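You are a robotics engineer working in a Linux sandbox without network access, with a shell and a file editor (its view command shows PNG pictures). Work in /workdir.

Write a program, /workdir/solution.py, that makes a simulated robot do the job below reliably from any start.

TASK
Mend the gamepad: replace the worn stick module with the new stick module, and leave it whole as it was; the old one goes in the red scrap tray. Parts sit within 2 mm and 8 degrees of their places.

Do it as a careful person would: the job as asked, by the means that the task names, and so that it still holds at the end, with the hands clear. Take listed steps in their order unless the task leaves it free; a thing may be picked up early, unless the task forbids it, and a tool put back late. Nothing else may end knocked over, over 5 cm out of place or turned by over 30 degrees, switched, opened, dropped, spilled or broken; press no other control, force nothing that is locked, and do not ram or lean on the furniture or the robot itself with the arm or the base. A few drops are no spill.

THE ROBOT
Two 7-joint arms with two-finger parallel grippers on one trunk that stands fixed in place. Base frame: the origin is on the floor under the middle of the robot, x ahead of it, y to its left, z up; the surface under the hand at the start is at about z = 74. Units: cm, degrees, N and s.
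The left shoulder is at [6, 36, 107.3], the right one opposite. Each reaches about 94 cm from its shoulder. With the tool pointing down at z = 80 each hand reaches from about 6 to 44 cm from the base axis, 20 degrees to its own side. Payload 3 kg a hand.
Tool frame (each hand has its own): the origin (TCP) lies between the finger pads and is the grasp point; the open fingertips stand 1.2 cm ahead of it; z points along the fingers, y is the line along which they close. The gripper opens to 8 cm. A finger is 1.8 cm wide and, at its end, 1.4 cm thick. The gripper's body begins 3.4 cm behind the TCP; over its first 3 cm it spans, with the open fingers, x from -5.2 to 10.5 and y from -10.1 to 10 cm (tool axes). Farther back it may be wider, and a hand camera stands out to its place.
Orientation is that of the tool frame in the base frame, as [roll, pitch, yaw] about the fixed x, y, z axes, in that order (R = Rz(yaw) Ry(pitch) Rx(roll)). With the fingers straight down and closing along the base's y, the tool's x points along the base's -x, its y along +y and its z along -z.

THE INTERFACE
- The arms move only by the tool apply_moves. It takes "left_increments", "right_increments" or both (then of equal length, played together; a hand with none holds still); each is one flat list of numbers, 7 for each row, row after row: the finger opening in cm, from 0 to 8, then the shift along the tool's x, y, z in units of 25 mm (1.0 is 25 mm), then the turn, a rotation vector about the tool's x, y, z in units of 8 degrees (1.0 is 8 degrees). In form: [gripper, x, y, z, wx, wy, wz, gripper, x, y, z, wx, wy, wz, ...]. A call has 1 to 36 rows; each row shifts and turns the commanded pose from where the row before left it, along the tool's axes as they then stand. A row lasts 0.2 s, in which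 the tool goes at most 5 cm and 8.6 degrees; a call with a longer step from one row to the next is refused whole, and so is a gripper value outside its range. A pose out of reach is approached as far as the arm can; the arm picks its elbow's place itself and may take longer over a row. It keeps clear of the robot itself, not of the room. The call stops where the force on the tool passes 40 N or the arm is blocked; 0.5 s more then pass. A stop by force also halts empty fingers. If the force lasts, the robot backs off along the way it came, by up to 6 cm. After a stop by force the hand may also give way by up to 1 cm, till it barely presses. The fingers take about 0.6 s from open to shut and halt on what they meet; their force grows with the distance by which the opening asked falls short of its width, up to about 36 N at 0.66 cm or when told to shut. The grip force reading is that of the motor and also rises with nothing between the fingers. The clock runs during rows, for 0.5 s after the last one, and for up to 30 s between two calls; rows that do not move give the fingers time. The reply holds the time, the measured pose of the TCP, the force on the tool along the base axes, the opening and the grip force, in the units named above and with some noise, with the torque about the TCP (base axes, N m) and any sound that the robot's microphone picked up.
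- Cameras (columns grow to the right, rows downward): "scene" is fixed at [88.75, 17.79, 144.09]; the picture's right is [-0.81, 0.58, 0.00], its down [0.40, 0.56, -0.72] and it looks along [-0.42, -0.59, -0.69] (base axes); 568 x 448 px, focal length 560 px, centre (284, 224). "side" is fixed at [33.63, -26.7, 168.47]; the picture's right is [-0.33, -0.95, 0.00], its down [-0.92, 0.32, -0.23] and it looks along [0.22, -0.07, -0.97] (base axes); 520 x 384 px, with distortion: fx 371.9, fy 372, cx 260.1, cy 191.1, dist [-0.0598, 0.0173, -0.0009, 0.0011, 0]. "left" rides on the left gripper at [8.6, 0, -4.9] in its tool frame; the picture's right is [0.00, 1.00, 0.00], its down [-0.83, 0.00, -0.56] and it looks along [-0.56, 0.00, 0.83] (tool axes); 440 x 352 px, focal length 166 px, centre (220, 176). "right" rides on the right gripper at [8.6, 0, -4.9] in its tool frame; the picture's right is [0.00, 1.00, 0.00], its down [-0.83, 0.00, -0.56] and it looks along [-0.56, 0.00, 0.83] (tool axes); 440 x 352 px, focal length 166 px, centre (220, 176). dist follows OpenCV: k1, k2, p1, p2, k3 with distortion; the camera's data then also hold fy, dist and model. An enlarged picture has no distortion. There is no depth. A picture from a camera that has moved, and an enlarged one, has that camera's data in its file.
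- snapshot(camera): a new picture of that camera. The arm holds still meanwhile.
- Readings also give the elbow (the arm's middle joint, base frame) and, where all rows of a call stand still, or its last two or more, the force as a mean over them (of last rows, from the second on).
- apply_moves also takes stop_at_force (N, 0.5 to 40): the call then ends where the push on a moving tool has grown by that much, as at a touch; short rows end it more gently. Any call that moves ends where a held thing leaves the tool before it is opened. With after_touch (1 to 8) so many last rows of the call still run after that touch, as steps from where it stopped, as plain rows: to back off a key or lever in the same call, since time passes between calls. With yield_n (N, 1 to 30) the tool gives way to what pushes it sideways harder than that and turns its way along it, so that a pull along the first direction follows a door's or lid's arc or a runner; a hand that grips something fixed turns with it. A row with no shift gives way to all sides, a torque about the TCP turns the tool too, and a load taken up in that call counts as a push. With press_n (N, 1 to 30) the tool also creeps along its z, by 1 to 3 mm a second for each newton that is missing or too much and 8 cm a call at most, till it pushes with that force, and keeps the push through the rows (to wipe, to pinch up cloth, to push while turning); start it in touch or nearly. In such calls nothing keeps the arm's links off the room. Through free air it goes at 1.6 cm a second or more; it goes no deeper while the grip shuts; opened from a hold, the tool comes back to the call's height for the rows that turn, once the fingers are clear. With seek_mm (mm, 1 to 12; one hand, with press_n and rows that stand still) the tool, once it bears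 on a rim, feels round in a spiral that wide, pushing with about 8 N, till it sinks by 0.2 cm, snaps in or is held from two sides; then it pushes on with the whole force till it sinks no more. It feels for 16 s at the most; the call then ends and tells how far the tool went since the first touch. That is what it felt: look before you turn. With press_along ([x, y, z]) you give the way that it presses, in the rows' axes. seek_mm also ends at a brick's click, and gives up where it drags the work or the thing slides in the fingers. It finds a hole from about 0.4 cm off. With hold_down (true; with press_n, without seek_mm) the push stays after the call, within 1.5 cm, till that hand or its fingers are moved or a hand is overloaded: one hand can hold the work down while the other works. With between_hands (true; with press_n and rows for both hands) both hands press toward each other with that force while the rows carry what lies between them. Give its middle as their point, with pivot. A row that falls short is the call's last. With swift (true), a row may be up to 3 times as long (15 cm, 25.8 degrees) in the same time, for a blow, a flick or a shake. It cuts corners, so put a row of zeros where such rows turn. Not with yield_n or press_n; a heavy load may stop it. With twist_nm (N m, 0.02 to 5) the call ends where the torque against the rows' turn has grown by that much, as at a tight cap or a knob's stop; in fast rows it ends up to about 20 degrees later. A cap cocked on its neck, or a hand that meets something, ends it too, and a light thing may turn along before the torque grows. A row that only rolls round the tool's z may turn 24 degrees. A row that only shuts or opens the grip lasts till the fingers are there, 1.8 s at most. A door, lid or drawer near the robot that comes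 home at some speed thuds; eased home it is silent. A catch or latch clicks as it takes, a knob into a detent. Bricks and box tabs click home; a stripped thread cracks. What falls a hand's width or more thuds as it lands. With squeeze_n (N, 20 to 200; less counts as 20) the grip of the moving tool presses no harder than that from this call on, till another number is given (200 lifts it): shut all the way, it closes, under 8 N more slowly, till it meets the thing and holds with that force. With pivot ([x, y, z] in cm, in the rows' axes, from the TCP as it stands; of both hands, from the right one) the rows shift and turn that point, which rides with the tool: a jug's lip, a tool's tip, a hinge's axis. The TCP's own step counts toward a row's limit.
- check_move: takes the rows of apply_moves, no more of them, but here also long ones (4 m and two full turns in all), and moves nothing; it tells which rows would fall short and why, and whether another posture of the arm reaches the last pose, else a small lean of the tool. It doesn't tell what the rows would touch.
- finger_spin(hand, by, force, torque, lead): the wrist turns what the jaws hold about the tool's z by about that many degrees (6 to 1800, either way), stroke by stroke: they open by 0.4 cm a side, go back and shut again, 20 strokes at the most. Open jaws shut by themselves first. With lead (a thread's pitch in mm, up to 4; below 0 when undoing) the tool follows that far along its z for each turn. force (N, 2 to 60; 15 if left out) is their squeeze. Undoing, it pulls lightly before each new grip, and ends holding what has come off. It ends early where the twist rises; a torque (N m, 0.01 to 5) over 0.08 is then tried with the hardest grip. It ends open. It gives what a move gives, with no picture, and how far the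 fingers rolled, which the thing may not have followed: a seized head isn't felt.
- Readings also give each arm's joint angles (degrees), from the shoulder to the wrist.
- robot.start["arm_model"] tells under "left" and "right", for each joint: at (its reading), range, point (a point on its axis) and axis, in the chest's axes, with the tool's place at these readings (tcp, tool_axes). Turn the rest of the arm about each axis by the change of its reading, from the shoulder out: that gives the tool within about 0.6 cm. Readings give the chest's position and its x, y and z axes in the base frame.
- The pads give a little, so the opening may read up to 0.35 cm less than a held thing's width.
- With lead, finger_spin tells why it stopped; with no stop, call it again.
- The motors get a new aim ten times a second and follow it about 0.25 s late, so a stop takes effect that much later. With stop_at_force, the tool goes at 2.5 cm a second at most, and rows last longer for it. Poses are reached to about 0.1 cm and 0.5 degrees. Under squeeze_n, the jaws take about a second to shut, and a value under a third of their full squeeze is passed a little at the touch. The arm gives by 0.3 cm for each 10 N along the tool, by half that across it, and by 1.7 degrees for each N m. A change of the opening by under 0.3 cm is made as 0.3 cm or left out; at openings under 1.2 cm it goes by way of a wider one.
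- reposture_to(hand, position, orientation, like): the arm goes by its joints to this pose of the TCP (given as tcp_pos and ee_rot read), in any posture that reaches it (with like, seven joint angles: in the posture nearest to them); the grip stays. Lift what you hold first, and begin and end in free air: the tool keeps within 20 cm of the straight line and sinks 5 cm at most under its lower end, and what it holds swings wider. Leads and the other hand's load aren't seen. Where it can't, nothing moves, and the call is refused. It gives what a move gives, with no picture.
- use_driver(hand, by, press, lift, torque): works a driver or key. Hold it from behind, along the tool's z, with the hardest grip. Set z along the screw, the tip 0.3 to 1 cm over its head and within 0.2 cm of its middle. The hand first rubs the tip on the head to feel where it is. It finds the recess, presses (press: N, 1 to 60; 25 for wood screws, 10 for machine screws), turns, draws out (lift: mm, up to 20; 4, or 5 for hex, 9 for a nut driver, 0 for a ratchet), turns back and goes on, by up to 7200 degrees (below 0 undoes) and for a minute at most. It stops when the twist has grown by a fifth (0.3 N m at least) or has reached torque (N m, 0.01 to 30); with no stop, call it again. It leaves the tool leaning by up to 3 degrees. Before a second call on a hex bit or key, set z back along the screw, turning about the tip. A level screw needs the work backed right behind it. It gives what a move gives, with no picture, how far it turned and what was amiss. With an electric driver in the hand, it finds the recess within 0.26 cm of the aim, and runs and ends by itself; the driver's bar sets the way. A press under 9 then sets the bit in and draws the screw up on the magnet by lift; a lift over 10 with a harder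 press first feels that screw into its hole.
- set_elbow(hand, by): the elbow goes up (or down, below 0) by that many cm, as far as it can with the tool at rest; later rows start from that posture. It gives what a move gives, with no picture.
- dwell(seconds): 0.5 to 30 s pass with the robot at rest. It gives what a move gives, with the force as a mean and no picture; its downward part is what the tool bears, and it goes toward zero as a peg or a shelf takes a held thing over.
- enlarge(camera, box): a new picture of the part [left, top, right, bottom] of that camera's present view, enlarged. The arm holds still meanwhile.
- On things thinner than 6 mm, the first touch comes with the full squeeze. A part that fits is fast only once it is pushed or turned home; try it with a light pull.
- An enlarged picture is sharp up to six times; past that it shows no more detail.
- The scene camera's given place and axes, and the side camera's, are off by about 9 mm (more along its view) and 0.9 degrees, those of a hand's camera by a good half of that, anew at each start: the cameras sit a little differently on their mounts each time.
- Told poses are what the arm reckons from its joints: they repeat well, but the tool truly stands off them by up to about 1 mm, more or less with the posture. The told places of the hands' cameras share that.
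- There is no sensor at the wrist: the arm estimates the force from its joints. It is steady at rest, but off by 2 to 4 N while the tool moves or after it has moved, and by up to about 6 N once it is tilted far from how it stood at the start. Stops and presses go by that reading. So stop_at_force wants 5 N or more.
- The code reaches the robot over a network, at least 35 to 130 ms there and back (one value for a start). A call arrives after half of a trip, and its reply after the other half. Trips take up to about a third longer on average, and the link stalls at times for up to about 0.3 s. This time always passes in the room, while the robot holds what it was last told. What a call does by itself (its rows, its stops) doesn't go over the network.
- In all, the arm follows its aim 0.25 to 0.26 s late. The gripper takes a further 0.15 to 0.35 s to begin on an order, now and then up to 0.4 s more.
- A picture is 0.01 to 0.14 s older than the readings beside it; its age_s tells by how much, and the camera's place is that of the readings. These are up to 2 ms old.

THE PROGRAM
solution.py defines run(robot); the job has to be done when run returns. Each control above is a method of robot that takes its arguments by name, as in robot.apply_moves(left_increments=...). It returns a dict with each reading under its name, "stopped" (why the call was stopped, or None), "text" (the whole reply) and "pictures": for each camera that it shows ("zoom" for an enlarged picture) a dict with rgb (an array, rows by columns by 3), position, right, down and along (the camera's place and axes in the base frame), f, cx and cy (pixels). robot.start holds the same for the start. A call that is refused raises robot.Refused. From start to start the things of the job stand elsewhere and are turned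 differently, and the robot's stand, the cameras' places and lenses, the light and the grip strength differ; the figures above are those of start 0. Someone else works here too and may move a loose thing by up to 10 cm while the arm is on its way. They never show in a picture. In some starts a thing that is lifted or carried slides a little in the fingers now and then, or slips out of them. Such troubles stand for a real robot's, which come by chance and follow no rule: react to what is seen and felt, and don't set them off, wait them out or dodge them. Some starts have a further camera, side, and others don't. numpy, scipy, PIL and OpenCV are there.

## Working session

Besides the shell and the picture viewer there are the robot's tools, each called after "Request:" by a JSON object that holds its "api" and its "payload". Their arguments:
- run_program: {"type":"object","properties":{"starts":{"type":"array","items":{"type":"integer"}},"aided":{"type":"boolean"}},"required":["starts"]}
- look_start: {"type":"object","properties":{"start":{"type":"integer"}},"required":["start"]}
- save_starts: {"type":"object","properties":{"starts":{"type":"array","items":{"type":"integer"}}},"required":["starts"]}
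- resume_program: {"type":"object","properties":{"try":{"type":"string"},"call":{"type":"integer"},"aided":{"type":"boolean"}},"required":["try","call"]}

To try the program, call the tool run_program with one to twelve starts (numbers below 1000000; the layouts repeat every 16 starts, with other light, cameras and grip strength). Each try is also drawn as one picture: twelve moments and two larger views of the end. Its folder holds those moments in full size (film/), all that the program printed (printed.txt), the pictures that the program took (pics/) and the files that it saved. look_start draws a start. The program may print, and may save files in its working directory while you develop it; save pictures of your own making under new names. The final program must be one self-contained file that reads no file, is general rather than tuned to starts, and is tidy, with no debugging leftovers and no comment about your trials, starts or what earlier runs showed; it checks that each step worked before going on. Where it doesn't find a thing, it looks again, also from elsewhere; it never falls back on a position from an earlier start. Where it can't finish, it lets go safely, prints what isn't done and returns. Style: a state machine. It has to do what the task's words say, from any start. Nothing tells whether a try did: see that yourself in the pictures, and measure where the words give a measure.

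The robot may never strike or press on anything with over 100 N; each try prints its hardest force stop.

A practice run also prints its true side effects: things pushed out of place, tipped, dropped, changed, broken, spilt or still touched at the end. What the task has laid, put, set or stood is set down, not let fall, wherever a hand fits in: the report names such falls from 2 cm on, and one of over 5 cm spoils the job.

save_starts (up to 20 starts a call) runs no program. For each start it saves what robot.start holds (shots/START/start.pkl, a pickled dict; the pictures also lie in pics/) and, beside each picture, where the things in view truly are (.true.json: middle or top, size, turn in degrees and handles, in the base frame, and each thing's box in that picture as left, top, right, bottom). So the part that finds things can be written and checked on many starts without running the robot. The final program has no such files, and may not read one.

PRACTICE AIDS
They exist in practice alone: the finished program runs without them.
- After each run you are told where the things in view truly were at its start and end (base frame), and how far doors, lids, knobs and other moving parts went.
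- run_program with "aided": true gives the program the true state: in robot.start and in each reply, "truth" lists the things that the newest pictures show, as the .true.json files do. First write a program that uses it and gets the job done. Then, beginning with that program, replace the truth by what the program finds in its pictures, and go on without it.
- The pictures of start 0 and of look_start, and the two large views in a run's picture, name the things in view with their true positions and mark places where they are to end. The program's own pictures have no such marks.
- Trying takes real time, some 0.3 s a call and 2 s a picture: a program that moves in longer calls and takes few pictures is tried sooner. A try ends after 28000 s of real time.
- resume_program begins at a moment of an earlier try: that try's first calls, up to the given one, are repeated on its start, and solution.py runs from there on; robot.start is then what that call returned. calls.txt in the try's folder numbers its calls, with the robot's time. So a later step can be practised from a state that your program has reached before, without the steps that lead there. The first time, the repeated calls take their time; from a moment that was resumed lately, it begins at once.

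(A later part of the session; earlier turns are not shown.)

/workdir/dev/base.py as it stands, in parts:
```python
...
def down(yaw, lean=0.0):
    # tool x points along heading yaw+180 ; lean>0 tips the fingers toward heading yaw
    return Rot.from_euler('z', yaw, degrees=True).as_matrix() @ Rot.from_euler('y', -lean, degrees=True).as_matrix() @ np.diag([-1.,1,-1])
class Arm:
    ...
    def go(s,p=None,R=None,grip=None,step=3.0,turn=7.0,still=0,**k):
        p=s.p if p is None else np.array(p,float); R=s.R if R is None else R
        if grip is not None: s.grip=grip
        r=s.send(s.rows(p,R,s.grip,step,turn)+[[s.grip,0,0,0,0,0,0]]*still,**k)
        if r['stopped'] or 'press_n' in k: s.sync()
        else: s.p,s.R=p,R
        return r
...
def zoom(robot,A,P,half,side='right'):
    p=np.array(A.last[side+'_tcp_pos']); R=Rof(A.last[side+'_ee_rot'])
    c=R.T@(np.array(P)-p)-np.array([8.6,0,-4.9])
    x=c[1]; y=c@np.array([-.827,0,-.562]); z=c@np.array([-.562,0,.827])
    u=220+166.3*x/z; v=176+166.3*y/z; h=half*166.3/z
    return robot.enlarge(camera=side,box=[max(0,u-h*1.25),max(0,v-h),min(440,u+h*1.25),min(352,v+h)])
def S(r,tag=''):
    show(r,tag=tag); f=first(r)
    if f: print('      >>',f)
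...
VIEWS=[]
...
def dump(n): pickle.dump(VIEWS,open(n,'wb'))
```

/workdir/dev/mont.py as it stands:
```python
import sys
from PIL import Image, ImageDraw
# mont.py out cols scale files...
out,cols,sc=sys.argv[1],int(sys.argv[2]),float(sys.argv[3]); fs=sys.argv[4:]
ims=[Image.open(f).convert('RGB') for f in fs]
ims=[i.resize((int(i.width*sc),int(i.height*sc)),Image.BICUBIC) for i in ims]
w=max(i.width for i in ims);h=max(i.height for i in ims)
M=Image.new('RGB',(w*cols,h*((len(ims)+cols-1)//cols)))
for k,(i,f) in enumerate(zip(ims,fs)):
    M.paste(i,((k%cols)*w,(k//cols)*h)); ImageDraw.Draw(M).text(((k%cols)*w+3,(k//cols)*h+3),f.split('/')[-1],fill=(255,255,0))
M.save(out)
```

View /tmp/a.png

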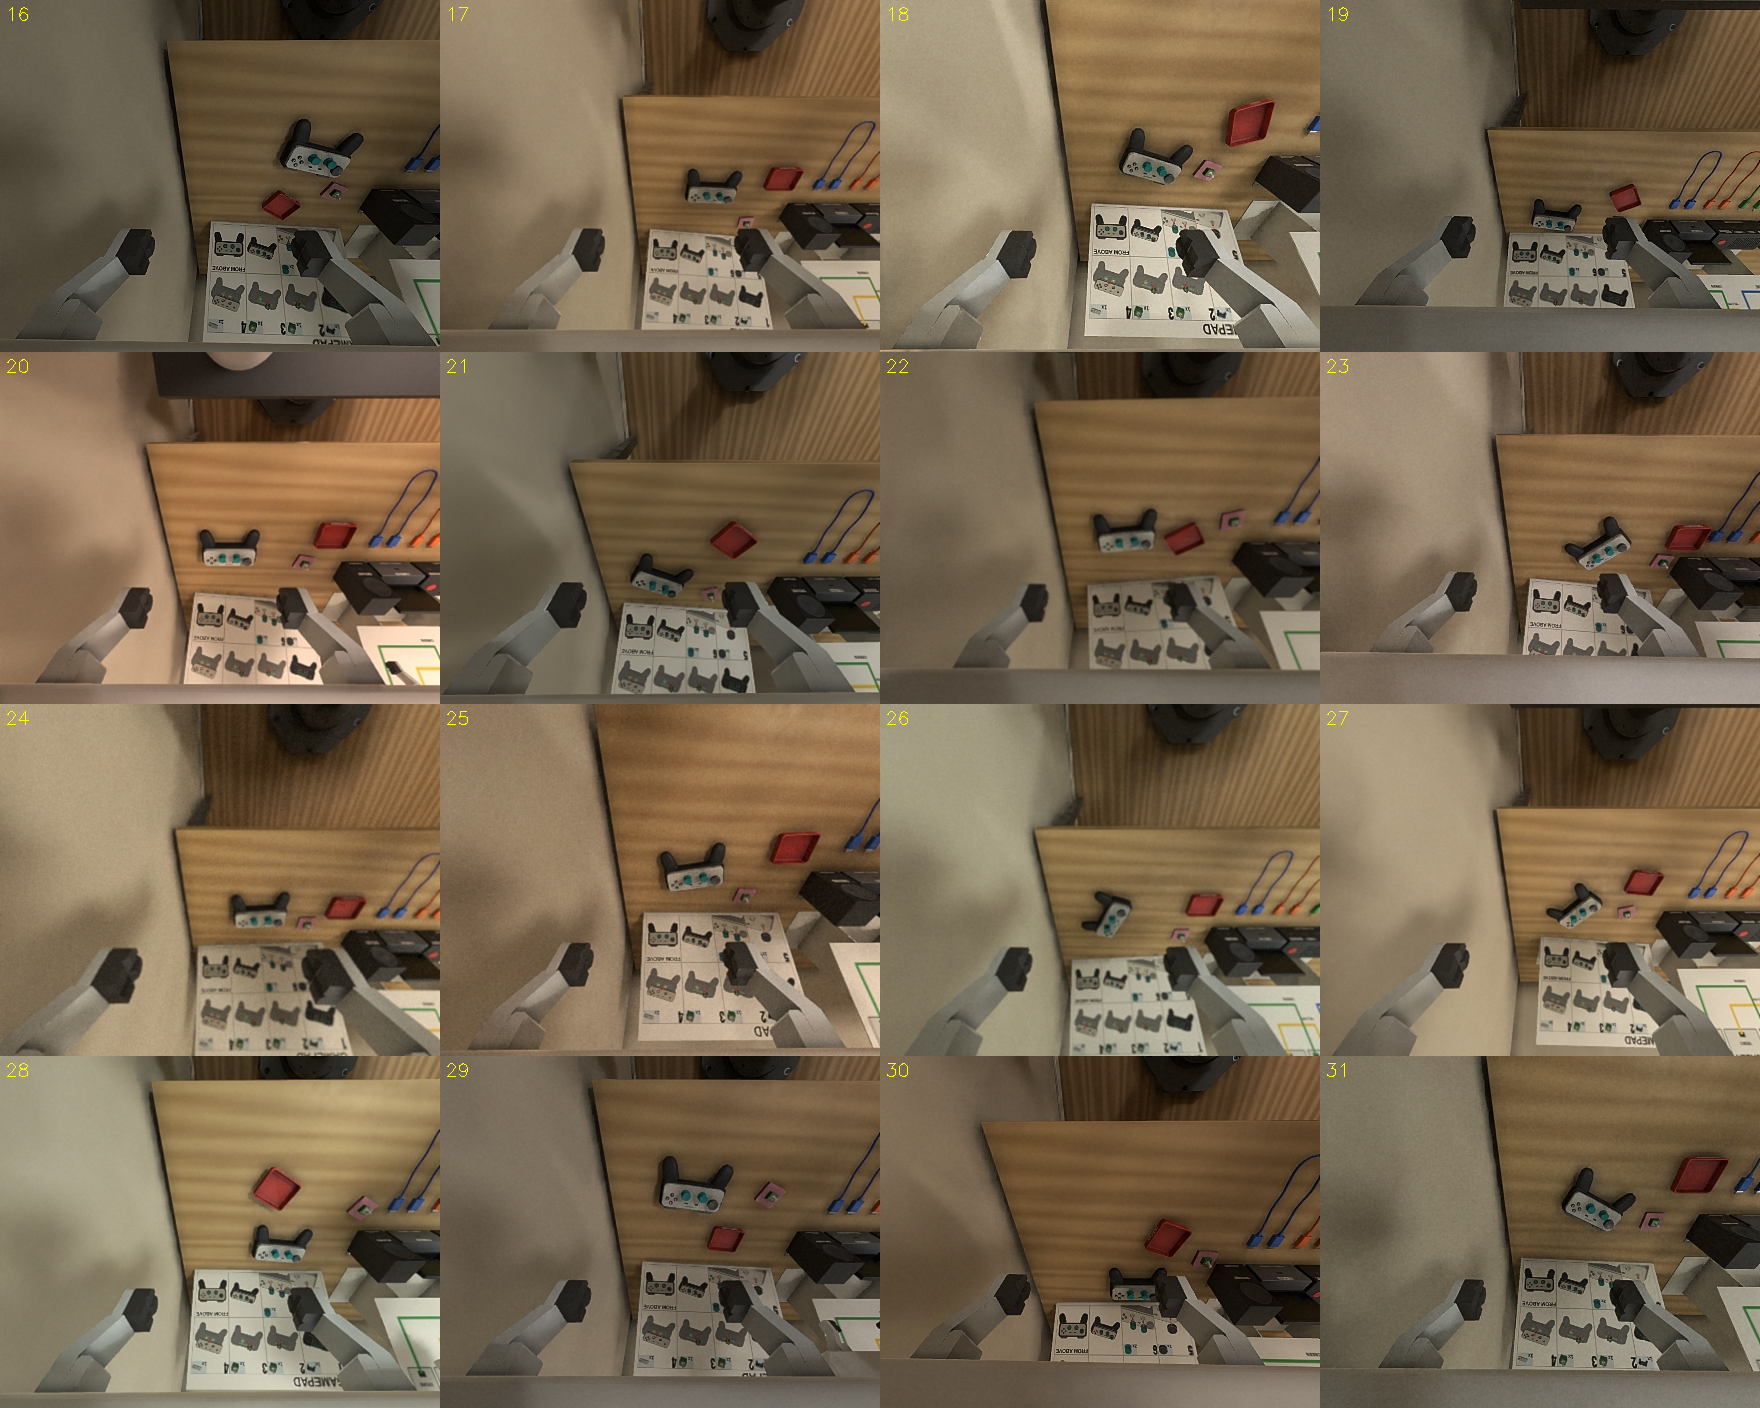

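```bash
cd /workdir; python dev/mont.py /tmp/a.png 3 1.4 runs/017_start0/pics/045_zoom.png runs/017_start0/pics/049_zoom.png runs/018_start0/pics/154_zoom.png runs/018_start0/pics/136_zoom.png runs/018_start0/pics/143_zoom.png runs/018_start0/pics/139_zoom.png; cat runs/017_start0/pics/045_zoom.json
```

```text
{"position": [37.43, -21.84, 84.74], "right": [0.2429, 0.97, 0.0016], "down": [0.6966, -0.1755, 0.6957], "along": [0.6751, -0.1679, -0.7184], "f": 729.8, "cx": 217.8, "cy": -23.7, "age_s": 0.024}
```

View /tmp/a.png

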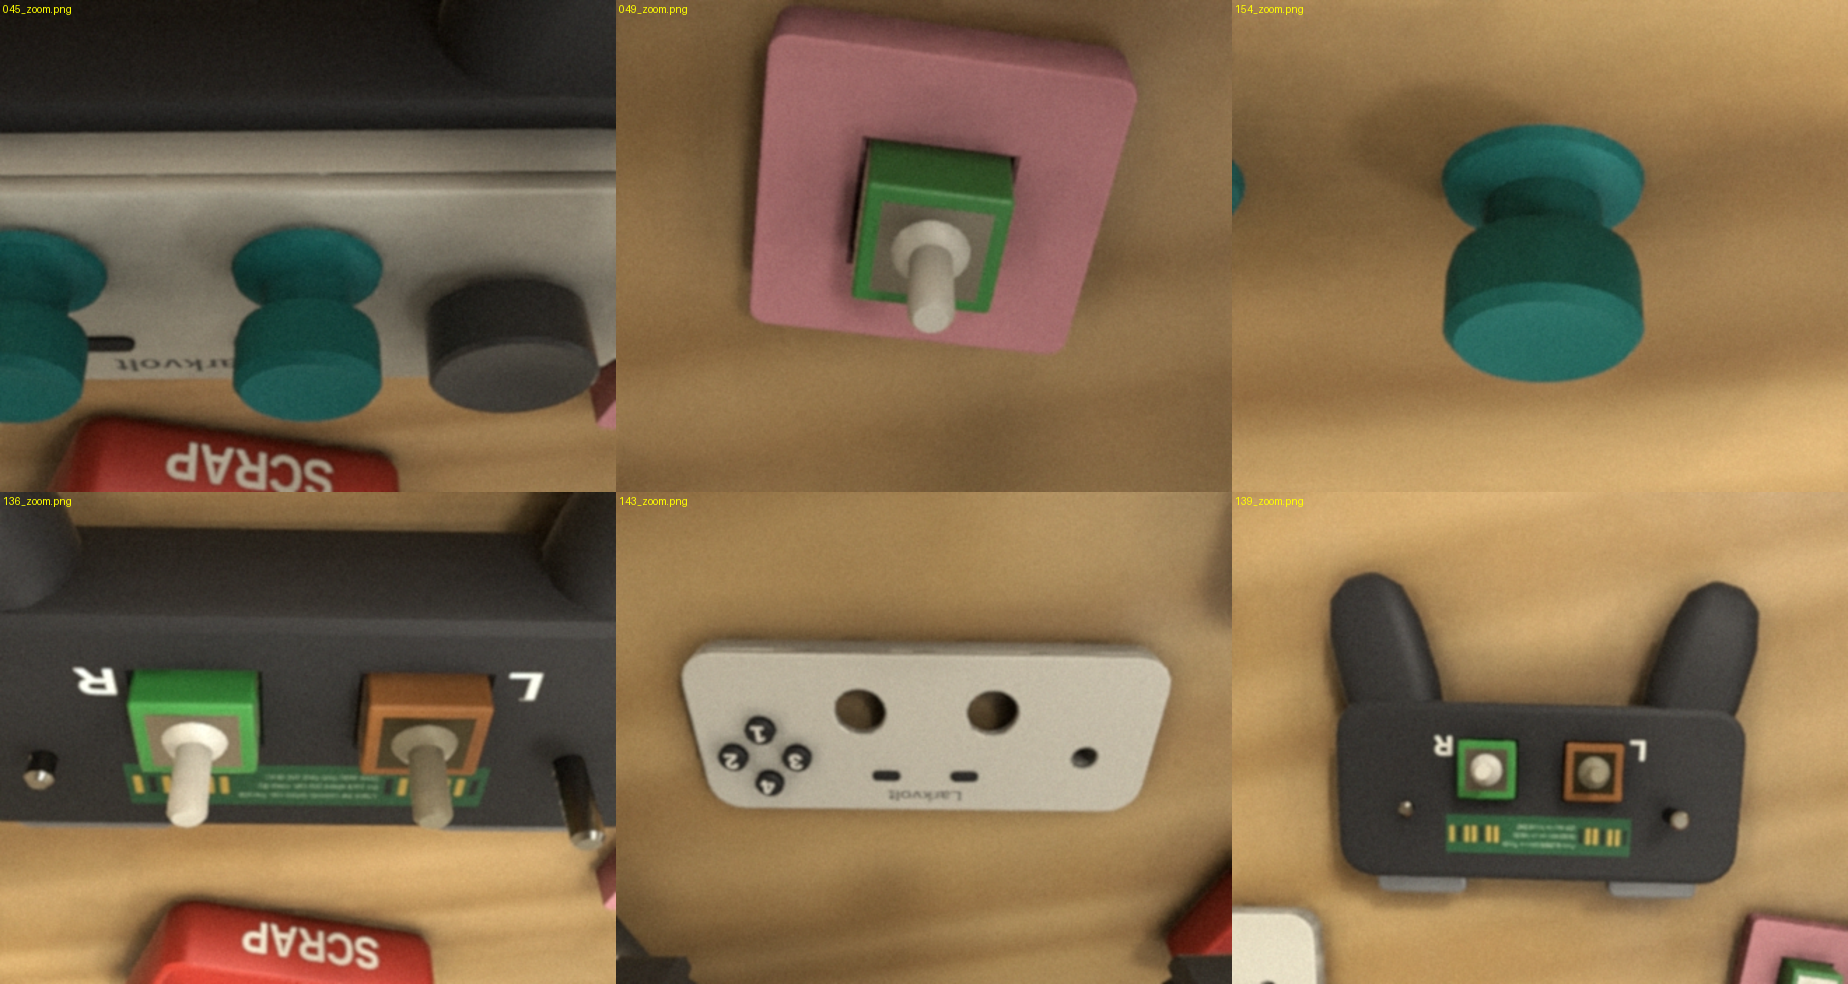

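```bash
cd /workdir; cat dev/base.py > solution.py; cat >> solution.py <<'E'
def run(robot):
    A=Arm(robot,'right'); L=Arm(robot,'left')
    T={}
    def note(r):
        for t in r.get('truth',[]): T[t['name']]=t
    note(robot.start)
    L.go([min(L.p[0],45),L.p[1]+3,110]); S(L.go([30,30,108]))
    A.go([38,-33,107])
    def keep(r,key,tag):
        note(r); p=dict(r['pictures'][key]); p.update(tag=tag,tcp=A.last['right_tcp_pos'],rot=A.last['right_ee_rot'],joints=A.last['right_joint angles'],truth=dict(T)); VIEWS.append(p)
    def at(cam,yaw,lean):
        R=down(yaw,lean); S(A.go(np.array(cam)-R@[8.6,0,-4.8],R,step=4.5,turn=8,still=2))
    for cam,yaw,lean in (((34,-34,116),0,-15),((60,-36,114),0,-25),((52,-10,114),-20,-25)):
        at(cam,yaw,lean); keep(robot.snapshot(camera='right'),'right','wide')
        keep(zoom(robot,A,T['faceplate']['centre'],9),'zoom','pad')
    P=np.array(T['faceplate']['centre'])
    for yaw,lean in ((-70,0),(40,0),(130,0)):
        R=down(yaw,lean); q=np.array([P[0]-8,max(P[1],-36),105])
        S(A.go(q,R,step=4.5,turn=8,still=2))
        keep(zoom(robot,A,T['faceplate']['centre'],9),'zoom','pad')
    dump('survey.pkl')
E
```

```text
(no output)
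```

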